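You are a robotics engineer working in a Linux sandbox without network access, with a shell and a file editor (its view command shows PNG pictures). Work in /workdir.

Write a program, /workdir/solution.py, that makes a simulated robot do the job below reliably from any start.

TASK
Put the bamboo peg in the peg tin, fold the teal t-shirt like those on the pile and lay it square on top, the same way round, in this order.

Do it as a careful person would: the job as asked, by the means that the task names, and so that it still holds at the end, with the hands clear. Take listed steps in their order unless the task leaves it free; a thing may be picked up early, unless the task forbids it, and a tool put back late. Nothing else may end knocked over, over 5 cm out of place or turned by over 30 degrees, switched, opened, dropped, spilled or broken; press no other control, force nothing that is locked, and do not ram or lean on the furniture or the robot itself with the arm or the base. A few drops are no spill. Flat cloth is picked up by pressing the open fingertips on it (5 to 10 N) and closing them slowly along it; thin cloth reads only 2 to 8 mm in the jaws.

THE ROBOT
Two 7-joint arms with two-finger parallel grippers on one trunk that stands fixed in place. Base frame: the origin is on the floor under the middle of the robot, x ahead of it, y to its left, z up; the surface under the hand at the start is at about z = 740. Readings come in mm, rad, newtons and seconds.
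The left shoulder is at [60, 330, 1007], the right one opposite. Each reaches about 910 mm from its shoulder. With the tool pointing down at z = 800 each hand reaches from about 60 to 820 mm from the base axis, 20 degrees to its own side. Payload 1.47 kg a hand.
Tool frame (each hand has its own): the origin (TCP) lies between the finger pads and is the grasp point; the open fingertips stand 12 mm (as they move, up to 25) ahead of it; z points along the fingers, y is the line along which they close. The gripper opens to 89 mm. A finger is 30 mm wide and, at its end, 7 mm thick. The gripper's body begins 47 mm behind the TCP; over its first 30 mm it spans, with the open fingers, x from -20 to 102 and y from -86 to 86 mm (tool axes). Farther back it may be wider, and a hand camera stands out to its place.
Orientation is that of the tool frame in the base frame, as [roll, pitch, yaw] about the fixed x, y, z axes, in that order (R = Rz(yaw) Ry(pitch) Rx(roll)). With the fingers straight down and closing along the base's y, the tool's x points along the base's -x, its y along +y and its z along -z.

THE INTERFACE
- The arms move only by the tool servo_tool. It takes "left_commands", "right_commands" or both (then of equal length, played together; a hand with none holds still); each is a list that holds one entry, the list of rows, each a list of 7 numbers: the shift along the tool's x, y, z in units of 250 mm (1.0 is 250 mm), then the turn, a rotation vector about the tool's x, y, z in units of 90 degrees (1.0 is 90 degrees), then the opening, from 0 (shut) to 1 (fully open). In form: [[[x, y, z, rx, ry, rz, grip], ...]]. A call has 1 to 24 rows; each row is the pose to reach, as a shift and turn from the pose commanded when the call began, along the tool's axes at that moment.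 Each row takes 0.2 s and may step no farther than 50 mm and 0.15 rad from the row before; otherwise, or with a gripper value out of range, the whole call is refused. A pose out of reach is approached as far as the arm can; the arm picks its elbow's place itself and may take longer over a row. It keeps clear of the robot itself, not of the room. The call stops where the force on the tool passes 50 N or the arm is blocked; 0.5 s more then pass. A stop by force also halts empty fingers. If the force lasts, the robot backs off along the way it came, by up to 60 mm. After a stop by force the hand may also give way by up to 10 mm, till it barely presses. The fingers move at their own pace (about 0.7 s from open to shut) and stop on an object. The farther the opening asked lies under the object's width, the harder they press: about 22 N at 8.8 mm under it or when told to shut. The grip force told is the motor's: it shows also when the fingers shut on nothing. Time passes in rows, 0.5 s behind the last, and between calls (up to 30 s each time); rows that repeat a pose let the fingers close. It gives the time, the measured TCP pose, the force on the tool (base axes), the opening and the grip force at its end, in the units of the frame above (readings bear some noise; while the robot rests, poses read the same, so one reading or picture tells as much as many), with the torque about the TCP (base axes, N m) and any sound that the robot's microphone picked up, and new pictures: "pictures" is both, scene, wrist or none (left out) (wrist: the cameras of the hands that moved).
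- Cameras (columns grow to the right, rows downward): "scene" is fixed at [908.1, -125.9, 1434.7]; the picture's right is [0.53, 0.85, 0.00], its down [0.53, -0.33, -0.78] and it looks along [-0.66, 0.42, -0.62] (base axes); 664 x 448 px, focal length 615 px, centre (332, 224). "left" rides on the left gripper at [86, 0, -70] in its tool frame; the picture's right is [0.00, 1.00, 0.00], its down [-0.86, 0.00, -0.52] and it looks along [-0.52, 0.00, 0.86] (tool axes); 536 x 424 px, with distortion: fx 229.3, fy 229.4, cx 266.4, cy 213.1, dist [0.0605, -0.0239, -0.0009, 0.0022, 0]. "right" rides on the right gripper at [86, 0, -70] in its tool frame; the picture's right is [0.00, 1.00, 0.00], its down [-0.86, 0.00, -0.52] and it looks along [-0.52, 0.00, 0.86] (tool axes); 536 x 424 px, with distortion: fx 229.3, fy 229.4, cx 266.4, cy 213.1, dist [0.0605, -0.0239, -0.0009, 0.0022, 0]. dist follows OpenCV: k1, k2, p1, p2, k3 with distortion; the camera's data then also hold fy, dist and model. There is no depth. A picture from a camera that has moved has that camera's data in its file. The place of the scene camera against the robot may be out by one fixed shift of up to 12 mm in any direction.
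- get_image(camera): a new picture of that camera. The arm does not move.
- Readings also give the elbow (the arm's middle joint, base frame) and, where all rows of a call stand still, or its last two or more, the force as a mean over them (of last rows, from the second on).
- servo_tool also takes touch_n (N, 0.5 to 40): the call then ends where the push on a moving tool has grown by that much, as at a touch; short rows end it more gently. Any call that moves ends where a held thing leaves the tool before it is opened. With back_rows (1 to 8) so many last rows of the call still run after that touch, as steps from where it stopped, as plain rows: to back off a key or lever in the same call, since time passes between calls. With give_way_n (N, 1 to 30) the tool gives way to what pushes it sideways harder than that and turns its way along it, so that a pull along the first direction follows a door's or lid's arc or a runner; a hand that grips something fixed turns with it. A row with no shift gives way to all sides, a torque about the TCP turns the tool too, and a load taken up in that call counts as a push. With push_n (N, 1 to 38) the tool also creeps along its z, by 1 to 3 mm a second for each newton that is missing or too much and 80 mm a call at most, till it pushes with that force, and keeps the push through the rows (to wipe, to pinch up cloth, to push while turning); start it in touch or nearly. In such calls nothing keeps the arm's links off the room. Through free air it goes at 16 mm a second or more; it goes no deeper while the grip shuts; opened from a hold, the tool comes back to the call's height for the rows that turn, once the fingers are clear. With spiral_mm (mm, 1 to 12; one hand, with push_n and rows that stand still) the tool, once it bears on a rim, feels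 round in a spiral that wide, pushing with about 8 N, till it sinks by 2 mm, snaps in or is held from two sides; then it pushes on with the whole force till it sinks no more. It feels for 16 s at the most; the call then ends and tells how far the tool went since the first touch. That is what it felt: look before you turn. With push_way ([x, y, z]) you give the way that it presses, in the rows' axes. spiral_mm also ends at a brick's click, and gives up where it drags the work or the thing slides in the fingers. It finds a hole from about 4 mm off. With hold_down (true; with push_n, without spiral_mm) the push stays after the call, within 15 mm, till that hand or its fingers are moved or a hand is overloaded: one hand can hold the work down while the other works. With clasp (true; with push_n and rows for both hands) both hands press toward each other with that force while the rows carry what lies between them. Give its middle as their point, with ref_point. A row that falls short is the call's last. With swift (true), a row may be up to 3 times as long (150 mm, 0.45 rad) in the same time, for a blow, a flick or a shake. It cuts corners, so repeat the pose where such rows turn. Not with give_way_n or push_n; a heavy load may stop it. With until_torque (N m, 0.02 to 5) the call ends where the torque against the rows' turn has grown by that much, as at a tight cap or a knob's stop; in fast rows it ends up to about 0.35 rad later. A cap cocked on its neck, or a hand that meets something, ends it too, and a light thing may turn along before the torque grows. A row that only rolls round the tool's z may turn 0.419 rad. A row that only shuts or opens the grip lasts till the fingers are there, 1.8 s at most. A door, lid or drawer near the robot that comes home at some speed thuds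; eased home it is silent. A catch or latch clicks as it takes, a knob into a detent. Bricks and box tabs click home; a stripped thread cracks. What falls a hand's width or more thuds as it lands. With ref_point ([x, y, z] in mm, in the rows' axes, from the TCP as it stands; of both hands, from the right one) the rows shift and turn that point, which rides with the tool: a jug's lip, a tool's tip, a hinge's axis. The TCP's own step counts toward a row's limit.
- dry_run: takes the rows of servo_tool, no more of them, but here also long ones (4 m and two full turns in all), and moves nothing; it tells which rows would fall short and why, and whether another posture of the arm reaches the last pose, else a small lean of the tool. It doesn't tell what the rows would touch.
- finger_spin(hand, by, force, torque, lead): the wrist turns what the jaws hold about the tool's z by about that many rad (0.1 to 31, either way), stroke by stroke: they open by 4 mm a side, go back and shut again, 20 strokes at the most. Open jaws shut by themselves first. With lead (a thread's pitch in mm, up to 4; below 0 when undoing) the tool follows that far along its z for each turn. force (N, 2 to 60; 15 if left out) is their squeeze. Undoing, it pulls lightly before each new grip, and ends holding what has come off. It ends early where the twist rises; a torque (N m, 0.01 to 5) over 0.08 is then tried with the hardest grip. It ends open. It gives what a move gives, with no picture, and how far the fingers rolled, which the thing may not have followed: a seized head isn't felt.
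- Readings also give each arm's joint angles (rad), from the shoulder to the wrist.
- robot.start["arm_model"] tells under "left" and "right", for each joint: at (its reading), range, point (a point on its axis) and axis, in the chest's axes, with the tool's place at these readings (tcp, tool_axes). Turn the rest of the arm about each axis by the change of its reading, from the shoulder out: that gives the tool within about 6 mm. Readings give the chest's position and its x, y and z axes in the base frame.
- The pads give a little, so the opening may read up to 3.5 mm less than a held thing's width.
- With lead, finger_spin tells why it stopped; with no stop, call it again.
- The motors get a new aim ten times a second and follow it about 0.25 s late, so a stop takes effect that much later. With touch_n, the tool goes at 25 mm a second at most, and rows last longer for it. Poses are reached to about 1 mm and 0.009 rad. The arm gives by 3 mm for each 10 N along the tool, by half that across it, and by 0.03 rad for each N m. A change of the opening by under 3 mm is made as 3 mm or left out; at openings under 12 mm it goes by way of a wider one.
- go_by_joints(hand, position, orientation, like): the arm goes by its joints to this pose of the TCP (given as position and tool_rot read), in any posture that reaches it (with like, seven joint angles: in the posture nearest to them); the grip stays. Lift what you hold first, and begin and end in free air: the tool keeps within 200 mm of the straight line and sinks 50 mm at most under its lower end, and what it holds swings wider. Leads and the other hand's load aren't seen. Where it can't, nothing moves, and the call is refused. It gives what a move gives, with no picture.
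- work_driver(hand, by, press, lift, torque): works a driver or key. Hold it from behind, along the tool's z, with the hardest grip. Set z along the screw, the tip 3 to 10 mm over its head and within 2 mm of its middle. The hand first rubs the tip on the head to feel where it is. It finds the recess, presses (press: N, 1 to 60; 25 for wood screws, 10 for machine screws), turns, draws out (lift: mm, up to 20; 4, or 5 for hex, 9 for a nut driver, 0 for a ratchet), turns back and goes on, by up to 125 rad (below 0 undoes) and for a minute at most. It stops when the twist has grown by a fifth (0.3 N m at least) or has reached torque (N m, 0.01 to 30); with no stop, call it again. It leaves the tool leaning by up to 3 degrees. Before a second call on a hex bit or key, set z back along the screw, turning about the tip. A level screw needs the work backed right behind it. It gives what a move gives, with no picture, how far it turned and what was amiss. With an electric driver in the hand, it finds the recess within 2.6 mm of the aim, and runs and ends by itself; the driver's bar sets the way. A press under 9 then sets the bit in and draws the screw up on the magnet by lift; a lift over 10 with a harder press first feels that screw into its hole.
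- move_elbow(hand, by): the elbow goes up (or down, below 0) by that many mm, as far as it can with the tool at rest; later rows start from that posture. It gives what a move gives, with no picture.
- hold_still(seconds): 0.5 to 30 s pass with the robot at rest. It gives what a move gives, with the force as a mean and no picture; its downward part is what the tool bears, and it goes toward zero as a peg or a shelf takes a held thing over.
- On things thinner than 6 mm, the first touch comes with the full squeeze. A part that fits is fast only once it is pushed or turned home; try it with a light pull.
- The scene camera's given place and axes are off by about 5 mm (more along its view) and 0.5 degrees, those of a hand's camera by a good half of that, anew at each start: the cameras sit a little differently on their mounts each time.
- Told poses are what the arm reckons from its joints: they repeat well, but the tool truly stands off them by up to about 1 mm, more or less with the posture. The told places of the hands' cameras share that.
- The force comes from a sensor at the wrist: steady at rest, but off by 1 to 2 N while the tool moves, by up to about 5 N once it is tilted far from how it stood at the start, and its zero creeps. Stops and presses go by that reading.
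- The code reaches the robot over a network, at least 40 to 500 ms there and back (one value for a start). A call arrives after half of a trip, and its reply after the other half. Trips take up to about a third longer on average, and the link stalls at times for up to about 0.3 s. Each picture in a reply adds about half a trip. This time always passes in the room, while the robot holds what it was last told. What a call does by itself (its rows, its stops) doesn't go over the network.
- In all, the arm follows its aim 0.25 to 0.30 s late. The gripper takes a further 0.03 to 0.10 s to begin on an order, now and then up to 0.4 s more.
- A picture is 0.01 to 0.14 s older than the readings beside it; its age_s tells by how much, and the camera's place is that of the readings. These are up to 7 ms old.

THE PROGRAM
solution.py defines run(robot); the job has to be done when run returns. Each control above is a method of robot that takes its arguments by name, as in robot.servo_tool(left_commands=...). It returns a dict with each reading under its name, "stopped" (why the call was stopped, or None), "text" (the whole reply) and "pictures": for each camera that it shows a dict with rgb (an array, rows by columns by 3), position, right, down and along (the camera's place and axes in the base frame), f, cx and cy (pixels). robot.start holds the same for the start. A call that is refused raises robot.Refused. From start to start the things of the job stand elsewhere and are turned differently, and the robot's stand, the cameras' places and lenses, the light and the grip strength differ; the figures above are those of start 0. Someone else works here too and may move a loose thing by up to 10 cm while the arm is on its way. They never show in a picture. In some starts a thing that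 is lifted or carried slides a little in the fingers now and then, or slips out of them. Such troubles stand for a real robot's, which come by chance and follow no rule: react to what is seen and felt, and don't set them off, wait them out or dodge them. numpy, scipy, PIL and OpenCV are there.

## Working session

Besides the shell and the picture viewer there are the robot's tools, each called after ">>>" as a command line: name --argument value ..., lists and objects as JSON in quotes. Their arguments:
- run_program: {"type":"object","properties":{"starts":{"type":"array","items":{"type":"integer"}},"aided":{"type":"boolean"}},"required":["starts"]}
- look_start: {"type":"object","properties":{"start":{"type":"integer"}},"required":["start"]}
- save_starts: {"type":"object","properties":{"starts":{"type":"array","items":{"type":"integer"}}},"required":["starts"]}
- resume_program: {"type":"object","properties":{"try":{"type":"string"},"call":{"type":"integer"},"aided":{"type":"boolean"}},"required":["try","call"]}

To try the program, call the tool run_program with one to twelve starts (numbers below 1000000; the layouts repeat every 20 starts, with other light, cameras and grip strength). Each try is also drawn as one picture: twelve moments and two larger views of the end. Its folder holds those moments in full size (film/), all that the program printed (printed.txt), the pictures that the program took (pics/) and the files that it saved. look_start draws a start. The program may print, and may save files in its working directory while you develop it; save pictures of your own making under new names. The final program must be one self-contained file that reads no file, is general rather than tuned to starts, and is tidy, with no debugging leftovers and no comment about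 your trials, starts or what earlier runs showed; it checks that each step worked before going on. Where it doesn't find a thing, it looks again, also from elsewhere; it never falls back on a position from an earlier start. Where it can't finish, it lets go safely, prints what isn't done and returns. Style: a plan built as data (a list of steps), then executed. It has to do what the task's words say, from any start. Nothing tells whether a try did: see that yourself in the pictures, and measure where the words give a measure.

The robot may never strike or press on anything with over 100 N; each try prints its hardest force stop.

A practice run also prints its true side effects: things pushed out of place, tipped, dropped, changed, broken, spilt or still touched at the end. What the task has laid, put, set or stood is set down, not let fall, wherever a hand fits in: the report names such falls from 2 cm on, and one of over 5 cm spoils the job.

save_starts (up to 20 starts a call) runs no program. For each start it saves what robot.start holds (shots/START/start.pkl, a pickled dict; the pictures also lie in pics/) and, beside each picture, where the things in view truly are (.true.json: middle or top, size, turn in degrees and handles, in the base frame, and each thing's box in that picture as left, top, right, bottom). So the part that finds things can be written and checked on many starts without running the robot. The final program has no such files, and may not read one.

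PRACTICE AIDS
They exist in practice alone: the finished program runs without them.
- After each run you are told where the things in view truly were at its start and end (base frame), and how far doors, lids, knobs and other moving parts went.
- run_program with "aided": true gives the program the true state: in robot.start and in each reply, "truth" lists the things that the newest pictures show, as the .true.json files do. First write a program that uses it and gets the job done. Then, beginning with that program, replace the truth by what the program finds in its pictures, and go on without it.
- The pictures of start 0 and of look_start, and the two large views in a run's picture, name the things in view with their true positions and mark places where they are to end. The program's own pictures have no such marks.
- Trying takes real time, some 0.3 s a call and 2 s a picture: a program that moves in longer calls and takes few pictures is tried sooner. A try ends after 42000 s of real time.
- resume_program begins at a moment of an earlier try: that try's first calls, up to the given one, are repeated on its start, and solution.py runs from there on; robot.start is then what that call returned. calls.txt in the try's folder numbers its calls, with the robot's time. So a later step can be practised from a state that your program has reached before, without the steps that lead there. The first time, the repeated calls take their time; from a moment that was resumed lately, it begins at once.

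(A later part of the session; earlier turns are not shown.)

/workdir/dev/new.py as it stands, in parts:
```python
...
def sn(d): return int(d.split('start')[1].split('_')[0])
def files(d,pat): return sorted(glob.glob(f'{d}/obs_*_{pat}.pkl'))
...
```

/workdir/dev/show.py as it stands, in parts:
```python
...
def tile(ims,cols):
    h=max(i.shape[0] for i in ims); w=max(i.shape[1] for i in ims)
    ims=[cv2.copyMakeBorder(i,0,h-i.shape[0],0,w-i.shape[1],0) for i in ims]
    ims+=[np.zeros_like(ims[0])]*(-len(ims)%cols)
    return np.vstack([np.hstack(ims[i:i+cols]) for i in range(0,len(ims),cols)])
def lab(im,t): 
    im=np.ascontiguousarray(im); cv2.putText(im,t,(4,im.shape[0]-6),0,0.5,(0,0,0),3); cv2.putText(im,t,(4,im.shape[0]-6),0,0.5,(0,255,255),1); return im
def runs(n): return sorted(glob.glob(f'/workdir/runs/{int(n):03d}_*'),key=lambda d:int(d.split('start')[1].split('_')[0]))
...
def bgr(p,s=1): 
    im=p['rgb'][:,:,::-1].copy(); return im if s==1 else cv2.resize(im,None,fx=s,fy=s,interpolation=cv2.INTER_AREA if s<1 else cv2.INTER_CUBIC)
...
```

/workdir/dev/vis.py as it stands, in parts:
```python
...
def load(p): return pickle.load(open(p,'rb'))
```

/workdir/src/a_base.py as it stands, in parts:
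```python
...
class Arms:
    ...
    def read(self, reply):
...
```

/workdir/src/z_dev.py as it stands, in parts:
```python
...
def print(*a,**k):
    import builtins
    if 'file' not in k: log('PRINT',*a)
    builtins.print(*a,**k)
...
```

View /workdir/v/a.jpg

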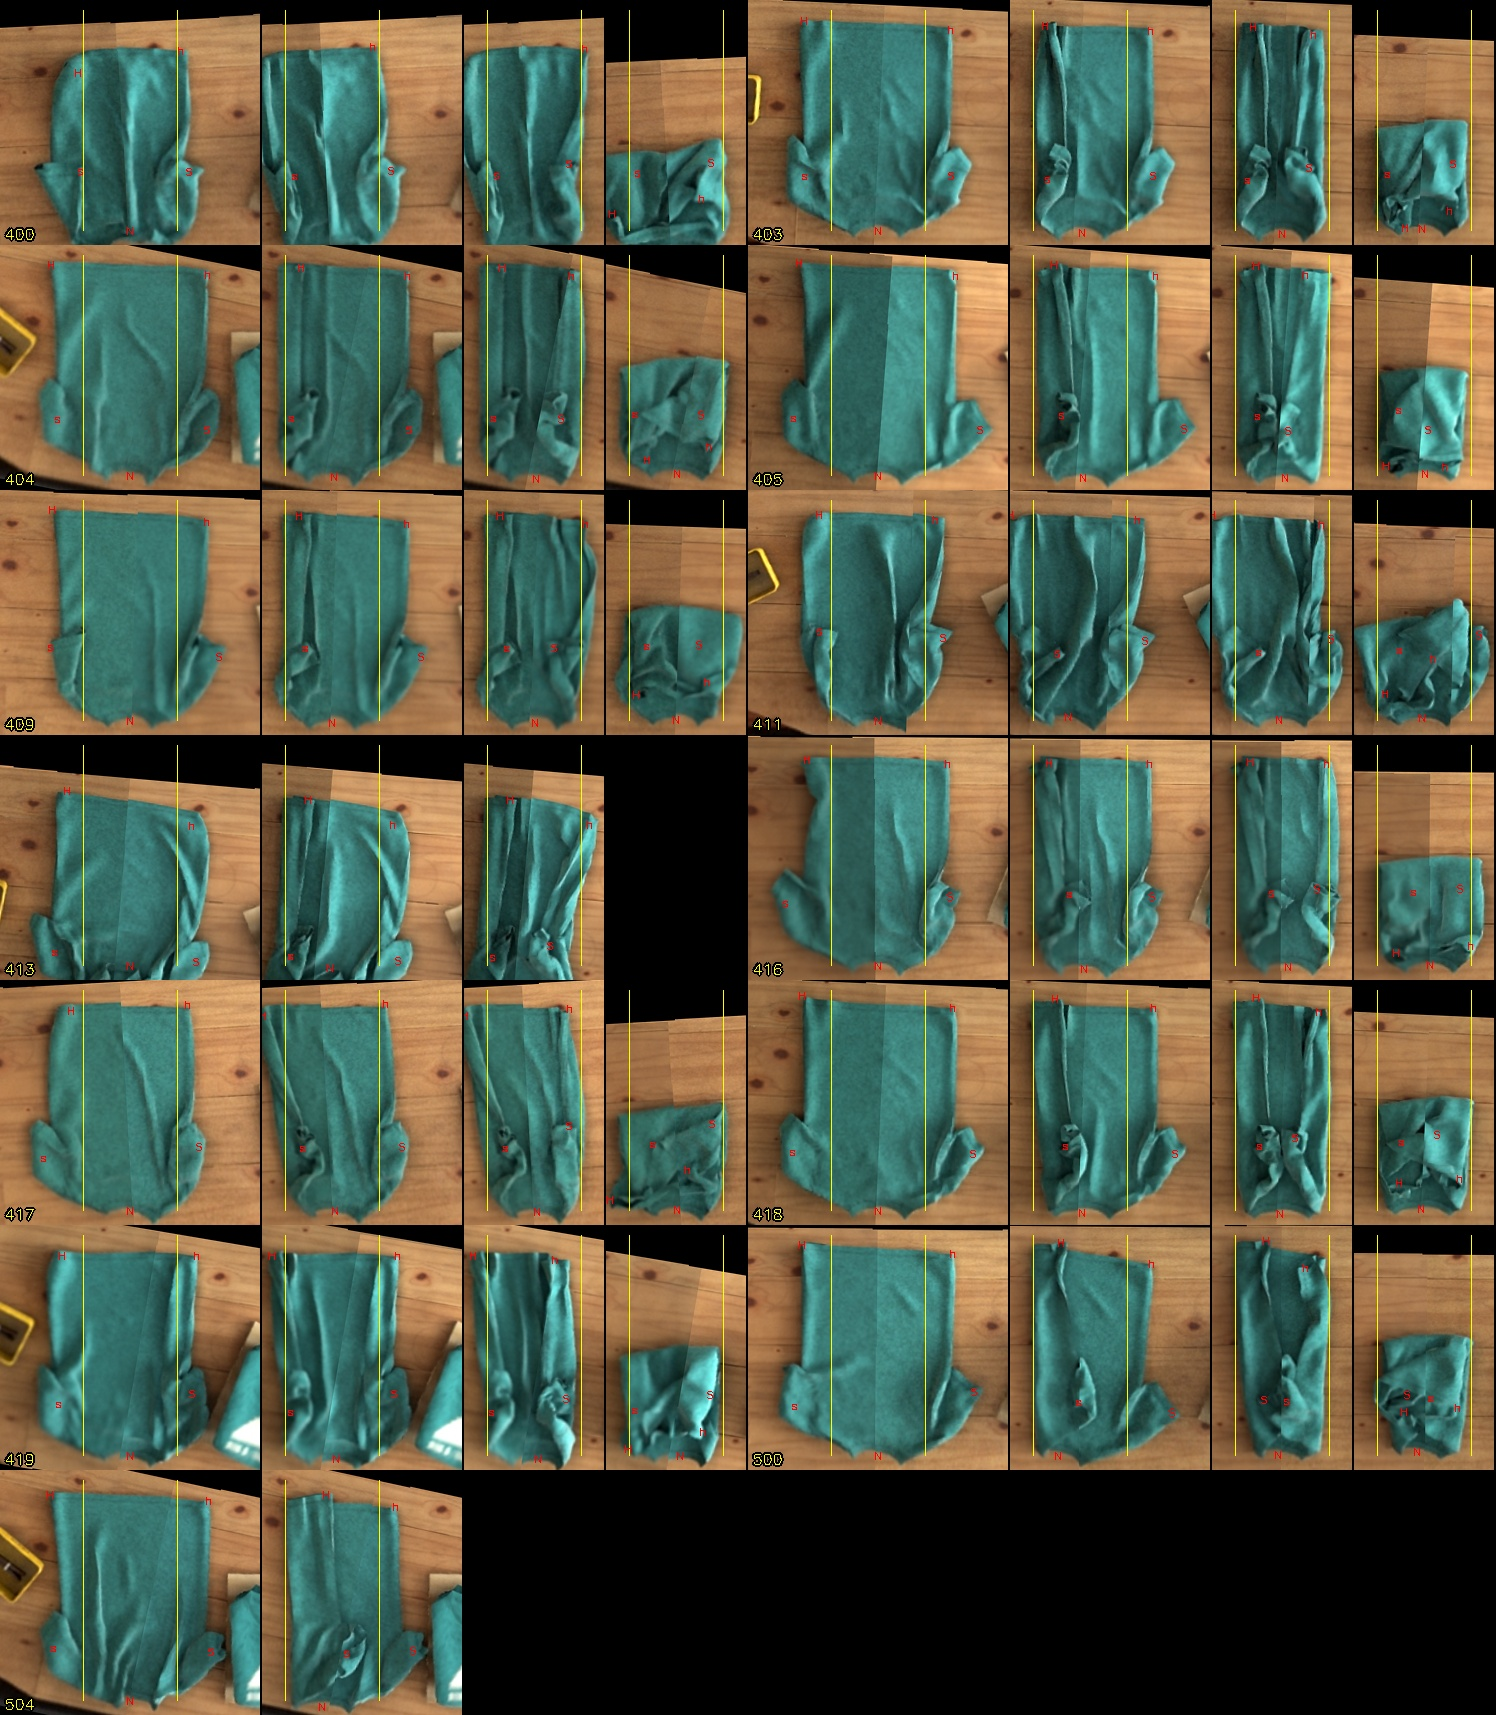

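```bash
cd /workdir; cat > /tmp/a.py <<'E'
exec(open('dev/new.py').read())
for d in runs(16)+runs(15):
    last={}
    for f in sorted(glob.glob(d+'/obs_*.pkl')):
        o=load(f)
        T=[t for t in o.get('truth') or [] if (t['name'].startswith('folded') or 'board' in t['name'] or t['name']=='peg tin') and 'centre' in t]
        for t in T:
            c=np.array(t['centre']); k=(t['name'])
            if k in last and np.linalg.norm(c-last[k][0])>2: print(sn(d),k,(c-last[k][0]).round(),'between',last[k][1],os.path.basename(f))
            last[k]=(c,os.path.basename(f))
ims=[]
for d in runs(16):
    F=files(d,'x.left')
    if F: ims.append(lab(cv2.resize(bgr(load(F[-1])['pictures']['left'])[20:260,120:420],None,fx=1.7,fy=1.7,interpolation=cv2.INTER_CUBIC),str(sn(d))))
cv2.imwrite('v/a.jpg',tile(ims,3))
E
python3 /tmp/a.py; grep -n "def fold_side" -A32 src/b_steps_015.bak
```

```text
500 folded teal t-shirt [  5.  -6. -21.] between obs_011_lift_by_loose_end.right.pkl obs_011_lift_by_loose_end.right.pkl
500 folded teal t-shirt [-5.  6. 21.] between obs_016_spread_along_diagonal.carry.pkl obs_028_fold_right_side.pinch.pkl
500 folded teal t-shirt [  5.  -6. -21.] between obs_028_fold_right_side.pinch.pkl obs_028_fold_right_side.pinch.pkl
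500 folded teal t-shirt [-5.  6. 21.] between obs_028_fold_right_side.pinch.pkl obs_029_fold_right_side.carry.pkl
500 folded teal t-shirt [  5.  -6. -21.] between obs_029_fold_right_side.carry.pkl obs_029_fold_right_side.carry.pkl
500 folded teal t-shirt [-5.  6. 21.] between obs_029_fold_right_side.carry.pkl obs_039_find_packet.right.pkl
500 folded teal t-shirt [  5.  -6. -21.] between obs_039_find_packet.right.pkl obs_039_find_packet.right.pkl
500 folded teal t-shirt [-5.  6. 21.] between obs_039_find_packet.right.pkl obs_041_lay_on_pile.carry.pkl
500 folded teal t-shirt [  5.  -6. -21.] between obs_041_lay_on_pile.carry.pkl obs_041_lay_on_pile.carry.pkl
500 folded teal t-shirt [-5.  6. 21.] between obs_041_lay_on_pile.carry.pkl obs_042_lay_on_pile.carry.pkl
500 folded teal t-shirt [  5.  -6. -21.] between obs_042_lay_on_pile.carry.pkl obs_042_lay_on_pile.carry.pkl
500 folded teal t-shirt [-5.  6. 21.] between obs_042_lay_on_pile.carry.pkl obs_043_lay_on_pile.carry.pkl
500 folded teal t-shirt [  5.  -6. -21.] between obs_043_lay_on_pile.carry.pkl obs_043_lay_on_pile.carry.pkl
500 folded teal t-shirt [-5.  6. 21.] between obs_043_lay_on_pile.carry.pkl obs_044_check_pile.left.pkl
500 folded teal t-shirt [  5.  -6. -21.] between obs_044_check_pile.left.pkl obs_044_check_pile.left.pkl
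500 folded teal t-shirt [-5.  6. 21.] between obs_044_check_pile.left.pkl obs_045_check_pile.right.pkl
500 folded teal t-shirt [  5.  -6. -21.] between obs_045_check_pile.right.pkl obs_045_check_pile.right.pkl
500 folded teal t-shirt [-5.  6. 21.] between obs_045_check_pile.right.pkl obs_046_x.left.pkl
500 folded teal t-shirt [  5.  -6. -21.] between obs_046_x.left.pkl obs_046_x.left.pkl
504 folded teal t-shirt [ 13.   1. -21.] between obs_000_find_things.left.pkl obs_000_find_things.left.pkl
504 folded teal t-shirt [-13.  -1.  21.] between obs_000_find_things.left.pkl obs_001_find_things.right.pkl
504 folded teal t-shirt [ 13.   1. -21.] between obs_001_find_things.right.pkl obs_001_find_things.right.pkl
504 folded teal t-shirt [-13.  -1.  21.] between obs_001_find_things.right.pkl obs_002_find_things.left.pkl
504 folded teal t-shirt [ 13.   1. -21.] between obs_002_find_things.left.pkl obs_002_find_things.left.pkl
504 folded teal t-shirt [-13.  -1.  21.] between obs_002_find_things.left.pkl obs_003_find_things.right.pkl
504 folded teal t-shirt [ 13.   1. -21.] between obs_003_find_things.right.pkl obs_003_find_things.right.pkl
504 folded teal t-shirt [-13.  -1.  21.] between obs_003_find_things.right.pkl obs_004_put_peg_in_tin.left.pkl
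504 folded teal t-shirt [ 13.   1. -21.] between obs_004_put_peg_in_tin.left.pkl obs_004_put_peg_in_tin.left.pkl
504 folded teal t-shirt [-13.  -1.  21.] between obs_004_put_peg_in_tin.left.pkl obs_005_put_peg_in_tin.right.pkl
504 folded teal t-shirt [ 13.   1. -21.] between obs_005_put_peg_in_tin.right.pkl obs_005_put_peg_in_tin.right.pkl
504 folded teal t-shirt [-13.  -1.  21.] between obs_005_put_peg_in_tin.right.pkl obs_006_put_peg_in_tin.left.pkl
504 folded teal t-shirt [ 13.   1. -21.] between obs_006_put_peg_in_tin.left.pkl obs_006_put_peg_in_tin.left.pkl
504 folded teal t-shirt [-13.  -1.  21.] between obs_006_put_peg_in_tin.left.pkl obs_007_put_peg_in_tin.left.pkl
504 folded teal t-shirt [ 13.   1. -21.] between obs_007_put_peg_in_tin.left.pkl obs_007_put_peg_in_tin.left.pkl
504 folded teal t-shirt [-13.  -1.  21.] between obs_007_put_peg_in_tin.left.pkl obs_008_put_peg_in_tin.left.pkl
504 folded teal t-shirt [ 13.   1. -21.] between obs_008_put_peg_in_tin.left.pkl obs_008_put_peg_in_tin.left.pkl
504 folded teal t-shirt [-13.  -1.  21.] between obs_008_put_peg_in_tin.left.pkl obs_009_lift_by_loose_end.left.pkl
504 folded teal t-shirt [ 13.   1. -21.] between obs_009_lift_by_loose_end.left.pkl obs_009_lift_by_loose_end.left.pkl
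504 folded teal t-shirt [-13.  -1.  21.] between obs_009_lift_by_loose_end.left.pkl obs_010_lift_by_loose_end.right.pkl
504 folded teal t-shirt [ 13.   1. -21.] between obs_010_lift_by_loose_end.right.pkl obs_010_lift_by_loose_end.right.pkl
504 folded teal t-shirt [-13.  -1.  21.] between obs_010_lift_by_loose_end.right.pkl obs_011_lift_by_loose_end.right.pkl
504 folded teal t-shirt [ 13.   1. -21.] between obs_011_lift_by_loose_end.right.pkl obs_011_lift_by_loose_end.right.pkl
504 folded teal t-shirt [-13.  -1.  21.] between obs_011_lift_by_loose_end.right.pkl obs_018_spread_along_diagonal.carry.pkl
504 folded teal t-shirt [ 13.   1. -21.] between obs_018_spread_along_diagonal.carry.pkl obs_018_spread_along_diagonal.carry.pkl
504 folded teal t-shirt [-13.  -1.  21.] between obs_018_spread_along_diagonal.carry.pkl obs_019_spread_along_diagonal.carry.pkl
504 folded teal t-shirt [ 13.   1. -21.] between obs_019_spread_along_diagonal.carry.pkl obs_019_spread_along_diagonal.carry.pkl
504 folded teal t-shirt [-13.  -1.  21.] between obs_019_spread_along_diagonal.carry.pkl obs_020_find_shoulders.left.pkl
504 folded teal t-shirt [-23.  14.   0.] between obs_021_find_shoulders.right.pkl obs_022_lay_face_down.pinch.pkl
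504 shirt board [-23.  14.   0.] between obs_019_spread_along_diagonal.carry.pkl obs_022_lay_face_down.pinch.pkl
504 folded teal t-shirt [ 14.   0. -21.] between obs_022_lay_face_down.pinch.pkl obs_022_lay_face_down.pinch.pkl
504 folded teal t-shirt [-17.   2.  21.] between obs_022_lay_face_down.pinch.pkl obs_025_lay_face_down.carry.pkl
504 shirt board [-3.  2.  0.] between obs_022_lay_face_down.pinch.pkl obs_025_lay_face_down.carry.pkl
504 folded teal t-shirt [ 13.   1. -21.] between obs_025_lay_face_down.carry.pkl obs_025_lay_face_down.carry.pkl
504 folded teal t-shirt [-13.  -1.  21.] between obs_025_lay_face_down.carry.pkl obs_028_fold_left_side.pinch.pkl
504 folded teal t-shirt [ 13.   1. -21.] between obs_029_fold_left_side.carry.pkl obs_029_fold_left_side.carry.pkl
505 folded teal t-shirt [ 12.  -6. -21.] between obs_011_lift_by_loose_end.right.pkl obs_011_lift_by_loose_end.right.pkl
505 folded teal t-shirt [-12.   6.  21.] between obs_011_lift_by_loose_end.right.pkl obs_015_spread_along_diagonal.carry.pkl
505 folded teal t-shirt [ 12.  -6. -21.] between obs_015_spread_along_diagonal.carry.pkl obs_015_spread_along_diagonal.carry.pkl
505 folded teal t-shirt [-28.  17.  21.] between obs_015_spread_along_diagonal.carry.pkl obs_018_lay_face_down.pinch.pkl
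505 shirt board [-17.  11.   0.] between obs_015_spread_along_diagonal.carry.pkl obs_018_lay_face_down.pinch.pkl
505 folded teal t-shirt [ 12.  -5. -21.] between obs_018_lay_face_down.pinch.pkl obs_018_lay_face_down.pinch.pkl
505 folded teal t-shirt [-12.   5.  21.] between obs_018_lay_face_down.pinch.pkl obs_021_lay_face_down.carry.pkl
505 folded teal t-shirt [ 12.  -5. -21.] between obs_021_lay_face_down.carry.pkl obs_021_lay_face_down.carry.pkl
505 folded teal t-shirt [-12.   5.  21.] between obs_021_lay_face_down.carry.pkl obs_024_draw_out_sleeves.pinch.pkl
505 folded teal t-shirt [ 12.  -5. -21.] between obs_024_draw_out_sleeves.pinch.pkl obs_024_draw_out_sleeves.pinch.pkl
505 folded teal t-shirt [-12.   5.  21.] between obs_024_draw_out_sleeves.pinch.pkl obs_025_draw_out_sleeves.carry.pkl
505 folded teal t-shirt [ 12.  -5. -21.] between obs_025_draw_out_sleeves.carry.pkl obs_025_draw_out_sleeves.carry.pkl
505 folded teal t-shirt [-12.   5.  21.] between obs_025_draw_out_sleeves.carry.pkl obs_029_fold_left_side.carry.pkl
505 folded teal t-shirt [ 12.  -5. -21.] between obs_029_fold_left_side.carry.pkl obs_029_fold_left_side.carry.pkl
505 folded teal t-shirt [-12.   5.  21.] between obs_029_fold_left_side.carry.pkl obs_032_fold_right_side.pinch.pkl
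505 folded teal t-shirt [ 12.  -5. -21.] between obs_032_fold_right_side.pinch.pkl obs_032_fold_right_side.pinch.pkl
505 folded teal t-shirt [-12.   5.  21.] between obs_033_fold_right_side.carry.pkl obs_033_fold_right_side.carry.pkl
505 folded teal t-shirt [ 12.  -5. -21.] between obs_033_fold_right_side.carry.pkl obs_036_fold_in_half.pinch.pkl
505 folded teal t-shirt [-12.   5.  21.] between obs_036_fold_in_half.pinch.pkl obs_036_fold_in_half.pinch.pkl
505 folded teal t-shirt [ 12.  -5. -21.] between obs_037_fold_in_half.carry.pkl obs_037_fold_in_half.carry.pkl
505 folded teal t-shirt [-12.   5.  21.] between obs_037_fold_in_half.carry.pkl obs_040_find_packet.right.pkl
505 folded teal t-shirt [ 12.  -5. -21.] between obs_040_find_packet.right.pkl obs_040_find_packet.right.pkl
505 folded teal t-shirt [-12.   5.  21.] between obs_040_find_packet.right.pkl obs_041_lay_on_pile.pinch.pkl
505 folded teal t-shirt [ 12.  -5. -21.] between obs_041_lay_on_pile.pinch.pkl obs_041_lay_on_pile.pinch.pkl
505 folded teal t-shirt [-12.   5.  21.] between obs_041_lay_on_pile.pinch.pkl obs_042_lay_on_pile.carry.pkl
505 folded teal t-shirt [ 12.  -5. -21.] between obs_042_lay_on_pile.carry.pkl obs_042_lay_on_pile.carry.pkl
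505 folded teal t-shirt [-12.   5.  21.] between obs_042_lay_on_pile.carry.pkl obs_043_lay_on_pile.carry.pkl
505 folded teal t-shirt [ 12.  -5. -21.] between obs_043_lay_on_pile.carry.pkl obs_043_lay_on_pile.carry.pkl
505 folded teal t-shirt [-12.   5.  21.] between obs_043_lay_on_pile.carry.pkl obs_044_lay_on_pile.carry.pkl
505 folded teal t-shirt [ 12.  -5. -21.] between obs_044_lay_on_pile.carry.pkl obs_044_lay_on_pile.carry.pkl
505 folded teal t-shirt [-12.   5.  21.] between obs_044_lay_on_pile.carry.pkl obs_045_check_pile.left.pkl
505 folded teal t-shirt [ 12.  -5. -21.] between obs_045_check_pile.left.pkl obs_045_check_pile.left.pkl
505 folded teal t-shirt [-12.   5.  21.] between obs_045_check_pile.left.pkl obs_046_check_pile.right.pkl
505 folded teal t-shirt [ 12.  -5. -21.] between obs_046_check_pile.right.pkl obs_046_check_pile.right.pkl
505 folded teal t-shirt [-12.   5.  21.] between obs_046_check_pile.right.pkl obs_047_x.left.pkl
505 folded teal t-shirt [ 12.  -5. -21.] between obs_047_x.left.pkl obs_047_x.left.pkl
509 folded teal t-shirt [ 13.   1. -21.] between obs_011_lift_by_loose_end.right.pkl obs_011_lift_by_loose_end.right.pkl
509 folded teal t-shirt [-13.  -1.  21.] between obs_011_lift_by_loose_end.right.pkl obs_015_spread_along_diagonal.carry.pkl
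509 folded teal t-shirt [ 13.   1. -21.] between obs_015_spread_along_diagonal.carry.pkl obs_015_spread_along_diagonal.carry.pkl
509 folded teal t-shirt [-13.  -1.  21.] between obs_015_spread_along_diagonal.carry.pkl obs_016_spread_along_diagonal.carry.pkl
509 folded teal t-shirt [ 13.   1. -21.] between obs_016_spread_along_diagonal.carry.pkl obs_016_spread_along_diagonal.carry.pkl
509 folded teal t-shirt [-13.  -1.  21.] between obs_016_spread_along_diagonal.carry.pkl obs_019_lay_face_down.pinch.pkl
509 folded teal t-shirt [ 13.   1. -21.] between obs_019_lay_face_down.pinch.pkl obs_019_lay_face_down.pinch.pkl
509 folded teal t-shirt [-13.  -1.  21.] between obs_019_lay_face_down.pinch.pkl obs_021_lay_face_down.carry.pkl
509 folded teal t-shirt [ 13.   1. -21.] between obs_021_lay_face_down.carry.pkl obs_021_lay_face_down.carry.pkl
509 folded teal t-shirt [-13.  -1.  21.] between obs_021_lay_face_down.carry.pkl obs_024_draw_out_sleeves.pinch.pkl
509 folded teal t-shirt [ 13.   1. -21.] between obs_024_draw_out_sleeves.pinch.pkl obs_024_draw_out_sleeves.pinch.pkl
509 folded teal t-shirt [-13.  -1.  21.] between obs_024_draw_out_sleeves.pinch.pkl obs_025_draw_out_sleeves.carry.pkl
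509 folded teal t-shirt [ 13.   1. -21.] between obs_025_draw_out_sleeves.carry.pkl obs_025_draw_out_sleeves.carry.pkl
509 folded teal t-shirt [-13.  -1.  21.] between obs_025_draw_out_sleeves.carry.pkl obs_029_fold_left_side.carry.pkl
509 folded teal t-shirt [ 13.   1. -21.] between obs_029_fold_left_side.carry.pkl obs_029_fold_left_side.carry.pkl
509 folded teal t-shirt [-13.  -1.  21.] between obs_029_fold_left_side.carry.pkl obs_032_fold_right_side.pinch.pkl
509 folded teal t-shirt [ 13.   1. -21.] between obs_032_fold_right_side.pinch.pkl obs_032_fold_right_side.pinch.pkl
509 folded teal t-shirt [-13.  -1.  21.] between obs_032_fold_right_side.pinch.pkl obs_033_fold_right_side.carry.pkl
509 folded teal t-shirt [ 13.   1. -21.] between obs_033_fold_right_side.carry.pkl obs_033_fold_right_side.carry.pkl
509 folded teal t-shirt [-13.  -1.  21.] between obs_033_fold_right_side.carry.pkl obs_046_fold_in_half.carry.pkl
509 folded teal t-shirt [ 13.   1. -21.] between obs_046_fold_in_half.carry.pkl obs_046_fold_in_half.carry.pkl
509 folded teal t-shirt [-13.  -1.  21.] between obs_046_fold_in_half.carry.pkl obs_049_find_packet.right.pkl
509 folded teal t-shirt [ 13.   1. -21.] between obs_049_find_packet.right.pkl obs_049_find_packet.right.pkl
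509 folded teal t-shirt [-13.  -1.  21.] between obs_049_find_packet.right.pkl obs_050_lay_on_pile.pinch.pkl
509 folded teal t-shirt [ 13.   1. -21.] between obs_050_lay_on_pile.pinch.pkl obs_050_lay_on_pile.pinch.pkl
509 folded teal t-shirt [-13.  -1.  21.] between obs_050_lay_on_pile.pinch.pkl obs_051_lay_on_pile.carry.pkl
509 folded teal t-shirt [ 13.   1. -21.] between obs_051_lay_on_pile.carry.pkl obs_051_lay_on_pile.carry.pkl
509 folded teal t-shirt [-13.  -1.  21.] between obs_051_lay_on_pile.carry.pkl obs_052_lay_on_pile.carry.pkl
509 folded teal t-shirt [ 13.   1. -21.] between obs_052_lay_on_pile.carry.pkl obs_052_lay_on_pile.carry.pkl
509 folded teal t-shirt [-13.  -1.  21.] between obs_052_lay_on_pile.carry.pkl obs_053_lay_on_pile.carry.pkl
509 folded teal t-shirt [ 13.   1. -21.] between obs_053_lay_on_pile.carry.pkl obs_053_lay_on_pile.carry.pkl
509 folded teal t-shirt [-13.  -1.  21.] between obs_053_lay_on_pile.carry.pkl obs_054_check_pile.left.pkl
509 folded teal t-shirt [ 13.   1. -21.] between obs_054_check_pile.left.pkl obs_054_check_pile.left.pkl
509 folded teal t-shirt [-13.  -1.  21.] between obs_054_check_pile.left.pkl obs_055_check_pile.right.pkl
509 folded teal t-shirt [ 13.   1. -21.] between obs_055_check_pile.right.pkl obs_055_check_pile.right.pkl
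509 folded teal t-shirt [-13.  -1.  21.] between obs_055_check_pile.right.pkl obs_056_x.left.pkl
509 folded teal t-shirt [ 13.   1. -21.] between obs_056_x.left.pkl obs_056_x.left.pkl
510 folded teal t-shirt [ 14.   1. -21.] between obs_015_spread_along_diagonal.carry.pkl obs_015_spread_along_diagonal.carry.pkl
510 folded teal t-shirt [-14.  -1.  21.] between obs_015_spread_along_diagonal.carry.pkl obs_018_lay_face_down.pinch.pkl
510 folded teal t-shirt [ 14.   1. -21.] between obs_025_draw_out_sleeves.carry.pkl obs_025_draw_out_sleeves.carry.pkl
510 folded teal t-shirt [-14.  -1.  21.] between obs_025_draw_out_sleeves.carry.pkl obs_029_fold_left_side.carry.pkl
510 folded teal t-shirt [ 14.   1. -21.] between obs_032_fold_right_side.pinch.pkl obs_032_fold_right_side.pinch.pkl
< truncated lines 134-557 >
....  7. 21.] between obs_029_fold_right_side.carry.pkl obs_033_fold_in_half.carry.pkl
416 folded teal t-shirt [  6.  -7. -21.] between obs_033_fold_in_half.carry.pkl obs_033_fold_in_half.carry.pkl
416 folded teal t-shirt [-6.  7. 21.] between obs_033_fold_in_half.carry.pkl obs_036_find_packet.right.pkl
416 folded teal t-shirt [  6.  -7. -21.] between obs_036_find_packet.right.pkl obs_036_find_packet.right.pkl
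416 folded teal t-shirt [-6.  7. 21.] between obs_037_lay_on_pile.pinch.pkl obs_038_lay_on_pile.carry.pkl
416 folded teal t-shirt [  6.  -7. -21.] between obs_038_lay_on_pile.carry.pkl obs_038_lay_on_pile.carry.pkl
416 folded teal t-shirt [-6.  7. 21.] between obs_038_lay_on_pile.carry.pkl obs_039_lay_on_pile.carry.pkl
416 folded teal t-shirt [  6.  -7. -21.] between obs_039_lay_on_pile.carry.pkl obs_039_lay_on_pile.carry.pkl
416 folded teal t-shirt [-6.  7. 21.] between obs_039_lay_on_pile.carry.pkl obs_040_lay_on_pile.carry.pkl
416 folded teal t-shirt [  6.  -7. -21.] between obs_040_lay_on_pile.carry.pkl obs_040_lay_on_pile.carry.pkl
416 folded teal t-shirt [-6.  7. 21.] between obs_040_lay_on_pile.carry.pkl obs_041_check_pile.left.pkl
416 folded teal t-shirt [  6.  -7. -21.] between obs_041_check_pile.left.pkl obs_041_check_pile.left.pkl
416 folded teal t-shirt [-6.  7. 21.] between obs_041_check_pile.left.pkl obs_042_check_pile.right.pkl
416 folded teal t-shirt [  6.  -7. -21.] between obs_042_check_pile.right.pkl obs_042_check_pile.right.pkl
416 folded teal t-shirt [-6.  7. 21.] between obs_042_check_pile.right.pkl obs_043_x.left.pkl
416 folded teal t-shirt [  6.  -7. -21.] between obs_043_x.left.pkl obs_043_x.left.pkl
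417 folded teal t-shirt [ 13.   0. -21.] between obs_011_lift_by_loose_end.right.pkl obs_011_lift_by_loose_end.right.pkl
417 folded teal t-shirt [-13.   0.  21.] between obs_027_fold_right_side.pinch.pkl obs_028_fold_right_side.carry.pkl
417 folded teal t-shirt [ 13.   0. -21.] between obs_028_fold_right_side.carry.pkl obs_028_fold_right_side.carry.pkl
417 folded teal t-shirt [-13.   0.  21.] between obs_032_fold_in_half.carry.pkl obs_035_find_packet.right.pkl
417 folded teal t-shirt [ 13.   0. -21.] between obs_035_find_packet.right.pkl obs_035_find_packet.right.pkl
417 folded teal t-shirt [-13.   0.  21.] between obs_035_find_packet.right.pkl obs_037_lay_on_pile.carry.pkl
417 folded teal t-shirt [ 13.   0. -21.] between obs_037_lay_on_pile.carry.pkl obs_037_lay_on_pile.carry.pkl
417 folded teal t-shirt [-13.   0.  21.] between obs_037_lay_on_pile.carry.pkl obs_038_lay_on_pile.carry.pkl
417 folded teal t-shirt [ 13.   0. -21.] between obs_038_lay_on_pile.carry.pkl obs_038_lay_on_pile.carry.pkl
417 folded teal t-shirt [-13.   0.  21.] between obs_038_lay_on_pile.carry.pkl obs_039_lay_on_pile.carry.pkl
417 folded teal t-shirt [ 13.   0. -21.] between obs_039_lay_on_pile.carry.pkl obs_039_lay_on_pile.carry.pkl
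417 folded teal t-shirt [-13.   0.  21.] between obs_039_lay_on_pile.carry.pkl obs_040_check_pile.left.pkl
417 folded teal t-shirt [ 13.   0. -21.] between obs_040_check_pile.left.pkl obs_040_check_pile.left.pkl
417 folded teal t-shirt [-13.   0.  21.] between obs_040_check_pile.left.pkl obs_041_check_pile.right.pkl
417 folded teal t-shirt [ 13.   0. -21.] between obs_041_check_pile.right.pkl obs_041_check_pile.right.pkl
417 folded teal t-shirt [-13.   0.  21.] between obs_041_check_pile.right.pkl obs_042_x.left.pkl
417 folded teal t-shirt [ 13.   0. -21.] between obs_042_x.left.pkl obs_042_x.left.pkl
418 folded teal t-shirt [ 13.  -1. -21.] between obs_011_lift_by_loose_end.right.pkl obs_011_lift_by_loose_end.right.pkl
418 folded teal t-shirt [-13.   1.  21.] between obs_011_lift_by_loose_end.right.pkl obs_015_spread_along_diagonal.carry.pkl
418 folded teal t-shirt [ 13.  -1. -21.] between obs_015_spread_along_diagonal.carry.pkl obs_015_spread_along_diagonal.carry.pkl
418 folded teal t-shirt [-13.   1.  21.] between obs_015_spread_along_diagonal.carry.pkl obs_016_spread_along_diagonal.carry.pkl
418 folded teal t-shirt [ 13.  -1. -21.] between obs_016_spread_along_diagonal.carry.pkl obs_016_spread_along_diagonal.carry.pkl
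418 folded teal t-shirt [-13.   1.  21.] between obs_016_spread_along_diagonal.carry.pkl obs_019_lay_face_down.pinch.pkl
418 folded teal t-shirt [ 13.  -1. -21.] between obs_019_lay_face_down.pinch.pkl obs_019_lay_face_down.pinch.pkl
418 folded teal t-shirt [-13.   1.  21.] between obs_019_lay_face_down.pinch.pkl obs_021_lay_face_down.carry.pkl
418 folded teal t-shirt [ 13.  -1. -21.] between obs_021_lay_face_down.carry.pkl obs_021_lay_face_down.carry.pkl
418 folded teal t-shirt [-13.   1.  21.] between obs_021_lay_face_down.carry.pkl obs_028_fold_right_side.pinch.pkl
418 folded teal t-shirt [ 13.  -1. -21.] between obs_028_fold_right_side.pinch.pkl obs_028_fold_right_side.pinch.pkl
418 folded teal t-shirt [-13.   1.  21.] between obs_028_fold_right_side.pinch.pkl obs_029_fold_right_side.carry.pkl
418 folded teal t-shirt [ 13.  -1. -21.] between obs_029_fold_right_side.carry.pkl obs_029_fold_right_side.carry.pkl
418 folded teal t-shirt [-13.   1.  21.] between obs_029_fold_right_side.carry.pkl obs_033_fold_in_half.carry.pkl
418 folded teal t-shirt [ 13.  -1. -21.] between obs_033_fold_in_half.carry.pkl obs_033_fold_in_half.carry.pkl
418 folded teal t-shirt [-13.   1.  21.] between obs_033_fold_in_half.carry.pkl obs_036_find_packet.right.pkl
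418 folded teal t-shirt [ 13.  -1. -21.] between obs_036_find_packet.right.pkl obs_036_find_packet.right.pkl
418 folded teal t-shirt [-13.   1.  21.] between obs_036_find_packet.right.pkl obs_037_lay_on_pile.pinch.pkl
418 folded teal t-shirt [ 13.  -1. -21.] between obs_037_lay_on_pile.pinch.pkl obs_037_lay_on_pile.pinch.pkl
418 folded teal t-shirt [-13.   1.  21.] between obs_037_lay_on_pile.pinch.pkl obs_039_lay_on_pile.carry.pkl
418 folded teal t-shirt [ 13.  -1. -21.] between obs_039_lay_on_pile.carry.pkl obs_039_lay_on_pile.carry.pkl
418 folded teal t-shirt [-13.   1.  21.] between obs_039_lay_on_pile.carry.pkl obs_040_lay_on_pile.carry.pkl
418 folded teal t-shirt [ 13.  -1. -21.] between obs_040_lay_on_pile.carry.pkl obs_040_lay_on_pile.carry.pkl
418 folded teal t-shirt [-13.   1.  21.] between obs_040_lay_on_pile.carry.pkl obs_041_check_pile.left.pkl
418 folded teal t-shirt [ 13.  -1. -21.] between obs_041_check_pile.left.pkl obs_041_check_pile.left.pkl
418 folded teal t-shirt [-13.   1.  21.] between obs_041_check_pile.left.pkl obs_042_check_pile.right.pkl
418 folded teal t-shirt [ 13.  -1. -21.] between obs_042_check_pile.right.pkl obs_042_check_pile.right.pkl
418 folded teal t-shirt [-13.   1.  21.] between obs_042_check_pile.right.pkl obs_043_x.left.pkl
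418 folded teal t-shirt [ 13.  -1. -21.] between obs_043_x.left.pkl obs_043_x.left.pkl
419 folded teal t-shirt [  7. -11. -21.] between obs_000_find_things.left.pkl obs_000_find_things.left.pkl
419 folded teal t-shirt [-7. 11. 21.] between obs_000_find_things.left.pkl obs_001_find_things.right.pkl
419 folded teal t-shirt [  7. -11. -21.] between obs_001_find_things.right.pkl obs_001_find_things.right.pkl
419 folded teal t-shirt [-7. 11. 21.] between obs_001_find_things.right.pkl obs_002_find_things.left.pkl
419 folded teal t-shirt [  7. -11. -21.] between obs_002_find_things.left.pkl obs_002_find_things.left.pkl
419 folded teal t-shirt [-7. 11. 21.] between obs_002_find_things.left.pkl obs_003_find_things.right.pkl
419 folded teal t-shirt [  7. -11. -21.] between obs_003_find_things.right.pkl obs_003_find_things.right.pkl
419 folded teal t-shirt [-7. 11. 21.] between obs_003_find_things.right.pkl obs_004_put_peg_in_tin.left.pkl
419 folded teal t-shirt [  7. -11. -21.] between obs_004_put_peg_in_tin.left.pkl obs_004_put_peg_in_tin.left.pkl
419 folded teal t-shirt [-7. 11. 21.] between obs_004_put_peg_in_tin.left.pkl obs_005_put_peg_in_tin.right.pkl
419 folded teal t-shirt [  7. -11. -21.] between obs_005_put_peg_in_tin.right.pkl obs_005_put_peg_in_tin.right.pkl
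419 folded teal t-shirt [-7. 11. 21.] between obs_005_put_peg_in_tin.right.pkl obs_006_put_peg_in_tin.left.pkl
419 folded teal t-shirt [  7. -11. -21.] between obs_006_put_peg_in_tin.left.pkl obs_006_put_peg_in_tin.left.pkl
419 folded teal t-shirt [-7. 11. 21.] between obs_006_put_peg_in_tin.left.pkl obs_007_put_peg_in_tin.left.pkl
419 folded teal t-shirt [  7. -11. -21.] between obs_007_put_peg_in_tin.left.pkl obs_007_put_peg_in_tin.left.pkl
419 folded teal t-shirt [-7. 11. 21.] between obs_007_put_peg_in_tin.left.pkl obs_008_put_peg_in_tin.left.pkl
419 folded teal t-shirt [  7. -11. -21.] between obs_008_put_peg_in_tin.left.pkl obs_008_put_peg_in_tin.left.pkl
419 folded teal t-shirt [-7. 11. 21.] between obs_008_put_peg_in_tin.left.pkl obs_009_lift_by_loose_end.left.pkl
419 folded teal t-shirt [  7. -11. -21.] between obs_009_lift_by_loose_end.left.pkl obs_009_lift_by_loose_end.left.pkl
419 folded teal t-shirt [-7. 11. 21.] between obs_009_lift_by_loose_end.left.pkl obs_010_lift_by_loose_end.right.pkl
419 folded teal t-shirt [  7. -11. -21.] between obs_010_lift_by_loose_end.right.pkl obs_010_lift_by_loose_end.right.pkl
419 folded teal t-shirt [-7. 11. 21.] between obs_010_lift_by_loose_end.right.pkl obs_011_lift_by_loose_end.right.pkl
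419 folded teal t-shirt [  7. -11. -21.] between obs_011_lift_by_loose_end.right.pkl obs_011_lift_by_loose_end.right.pkl
419 folded teal t-shirt [-7. 11. 21.] between obs_011_lift_by_loose_end.right.pkl obs_018_spread_along_diagonal.carry.pkl
419 folded teal t-shirt [  7. -11. -21.] between obs_018_spread_along_diagonal.carry.pkl obs_018_spread_along_diagonal.carry.pkl
419 folded teal t-shirt [-7. 11. 21.] between obs_018_spread_along_diagonal.carry.pkl obs_019_spread_along_diagonal.carry.pkl
419 folded teal t-shirt [  7. -11. -21.] between obs_019_spread_along_diagonal.carry.pkl obs_019_spread_along_diagonal.carry.pkl
419 folded teal t-shirt [-7. 11. 21.] between obs_019_spread_along_diagonal.carry.pkl obs_020_find_shoulders.left.pkl
419 folded teal t-shirt [  7. -11. -21.] between obs_022_lay_face_down.pinch.pkl obs_022_lay_face_down.pinch.pkl
419 folded teal t-shirt [-7. 11. 21.] between obs_022_lay_face_down.pinch.pkl obs_024_lay_face_down.carry.pkl
419 folded teal t-shirt [  7. -11. -21.] between obs_024_lay_face_down.carry.pkl obs_024_lay_face_down.carry.pkl
419 folded teal t-shirt [-7. 11. 21.] between obs_024_lay_face_down.carry.pkl obs_027_fold_left_side.pinch.pkl
419 folded teal t-shirt [  7. -11. -21.] between obs_028_fold_left_side.carry.pkl obs_028_fold_left_side.carry.pkl
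419 folded teal t-shirt [-7. 11. 21.] between obs_028_fold_left_side.carry.pkl obs_031_fold_right_side.pinch.pkl
419 folded teal t-shirt [  7. -11. -21.] between obs_031_fold_right_side.pinch.pkl obs_031_fold_right_side.pinch.pkl
419 folded teal t-shirt [-7. 11. 21.] between obs_031_fold_right_side.pinch.pkl obs_032_fold_right_side.carry.pkl
419 folded teal t-shirt [  7. -11. -21.] between obs_032_fold_right_side.carry.pkl obs_032_fold_right_side.carry.pkl
419 folded teal t-shirt [-7. 11. 21.] between obs_032_fold_right_side.carry.pkl obs_035_fold_in_half.pinch.pkl
419 folded teal t-shirt [  7. -11. -21.] between obs_035_fold_in_half.pinch.pkl obs_035_fold_in_half.pinch.pkl
419 folded teal t-shirt [-7. 11. 21.] between obs_035_fold_in_half.pinch.pkl obs_036_fold_in_half.carry.pkl
419 folded teal t-shirt [  7. -11. -21.] between obs_036_fold_in_half.carry.pkl obs_036_fold_in_half.carry.pkl
419 folded teal t-shirt [-7. 11. 21.] between obs_036_fold_in_half.carry.pkl obs_037_find_packet.left.pkl
419 folded teal t-shirt [  7. -11. -21.] between obs_039_find_packet.right.pkl obs_039_find_packet.right.pkl
419 folded teal t-shirt [-7. 11. 21.] between obs_039_find_packet.right.pkl obs_040_lay_on_pile.pinch.pkl
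419 folded teal t-shirt [  7. -11. -21.] between obs_040_lay_on_pile.pinch.pkl obs_040_lay_on_pile.pinch.pkl
419 folded teal t-shirt [-7. 11. 21.] between obs_040_lay_on_pile.pinch.pkl obs_041_lay_on_pile.carry.pkl
419 folded teal t-shirt [  7. -11. -21.] between obs_041_lay_on_pile.carry.pkl obs_041_lay_on_pile.carry.pkl
419 folded teal t-shirt [-7. 11. 21.] between obs_041_lay_on_pile.carry.pkl obs_042_lay_on_pile.carry.pkl
419 folded teal t-shirt [  7. -11. -21.] between obs_042_lay_on_pile.carry.pkl obs_042_lay_on_pile.carry.pkl
419 folded teal t-shirt [-7. 11. 21.] between obs_042_lay_on_pile.carry.pkl obs_043_lay_on_pile.carry.pkl
419 folded teal t-shirt [  7. -11. -21.] between obs_043_lay_on_pile.carry.pkl obs_043_lay_on_pile.carry.pkl
419 folded teal t-shirt [-7. 11. 21.] between obs_043_lay_on_pile.carry.pkl obs_044_check_pile.left.pkl
419 folded teal t-shirt [  7. -11. -21.] between obs_044_check_pile.left.pkl obs_044_check_pile.left.pkl
419 folded teal t-shirt [-7. 11. 21.] between obs_044_check_pile.left.pkl obs_045_check_pile.right.pkl
419 folded teal t-shirt [  7. -11. -21.] between obs_045_check_pile.right.pkl obs_045_check_pile.right.pkl
419 folded teal t-shirt [-7. 11. 21.] between obs_045_check_pile.right.pkl obs_046_x.left.pkl
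419 folded teal t-shirt [  7. -11. -21.] between obs_046_x.left.pkl obs_046_x.left.pkl
249:def fold_side(job, hem_hand):
250-    """Fold one side onto the back: its own hand takes the hem corner, the other hand the sleeve."""
251-    arms, spot, side = job.arms, job.shirt, SIDE[hem_hand]
252-    st, outward = local(spot, job.points) * [1, side], side * unit(spot[2] + 90)
253-    sleeve = np.array([SLEEVE_S + 3, side_edges(st, [SLEEVE_S - 6, SLEEVE_S, SLEEVE_S + 6])[1].mean() - 7])
254-    middle = PACKET_WIDTH / 2 + FLAP_EXTRA / 2
255-    grips, arcs = {}, {}
256-    for hand in HANDS:
257-        at, askew, slant = (farthest(st, unit(45)) - [16, 4], 0, 0) if hand == hem_hand else (sleeve, 45, 14)
258-        closing, lean = unit(spot[2] + side * (askew - 90)), slant * unit(spot[2] + side * askew)
259-        xy = place(spot, at * [1, side])
260-        grips[hand] = pose(xy, TABLE - 0.5 + slant / 5, spot[2] - 180 + side * askew, lean, NIP), closing
261-        s, t = local(spot, xy + TAB * closing) * [1, side]
262-        arcs[hand] = []
263-        for turn in np.linspace(24, 180, 11):
264-            out, up = unit(turn)
265-            height = 5 + (FLAP_APEX[0] * (t - middle) + FLAP_APEX[1]) * up + turn / 22 + slant / 5
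266-            arcs[hand].append(pose(place(spot, (s, side * (middle + (t - middle) * out))), TABLE + height,
267-                                   spot[2] - 180 + side * askew * out, lean + (25 * outward - lean) * (1 - out) / 2))
268-    arms.pinch(grips)
269-    arms.carry(arcs)
270-    arms.release({hand: -FLAP_SWEEP * outward for hand in HANDS})
271-
272-
273-def fold_left_side(job):
274-    fold_side(job, "left")
275-
276-
277-def check_left_side(job):
278-    job.points, _ = job.see_shirt(place(job.shirt, (215, 0)))
279-    right, left = side_edges(local(job.shirt, job.points), np.linspace(60, 380, 24))
280-    if left.max() > PACKET_WIDTH / 2 + 90:
281-        raise Setback("the side has not stayed folded")
```

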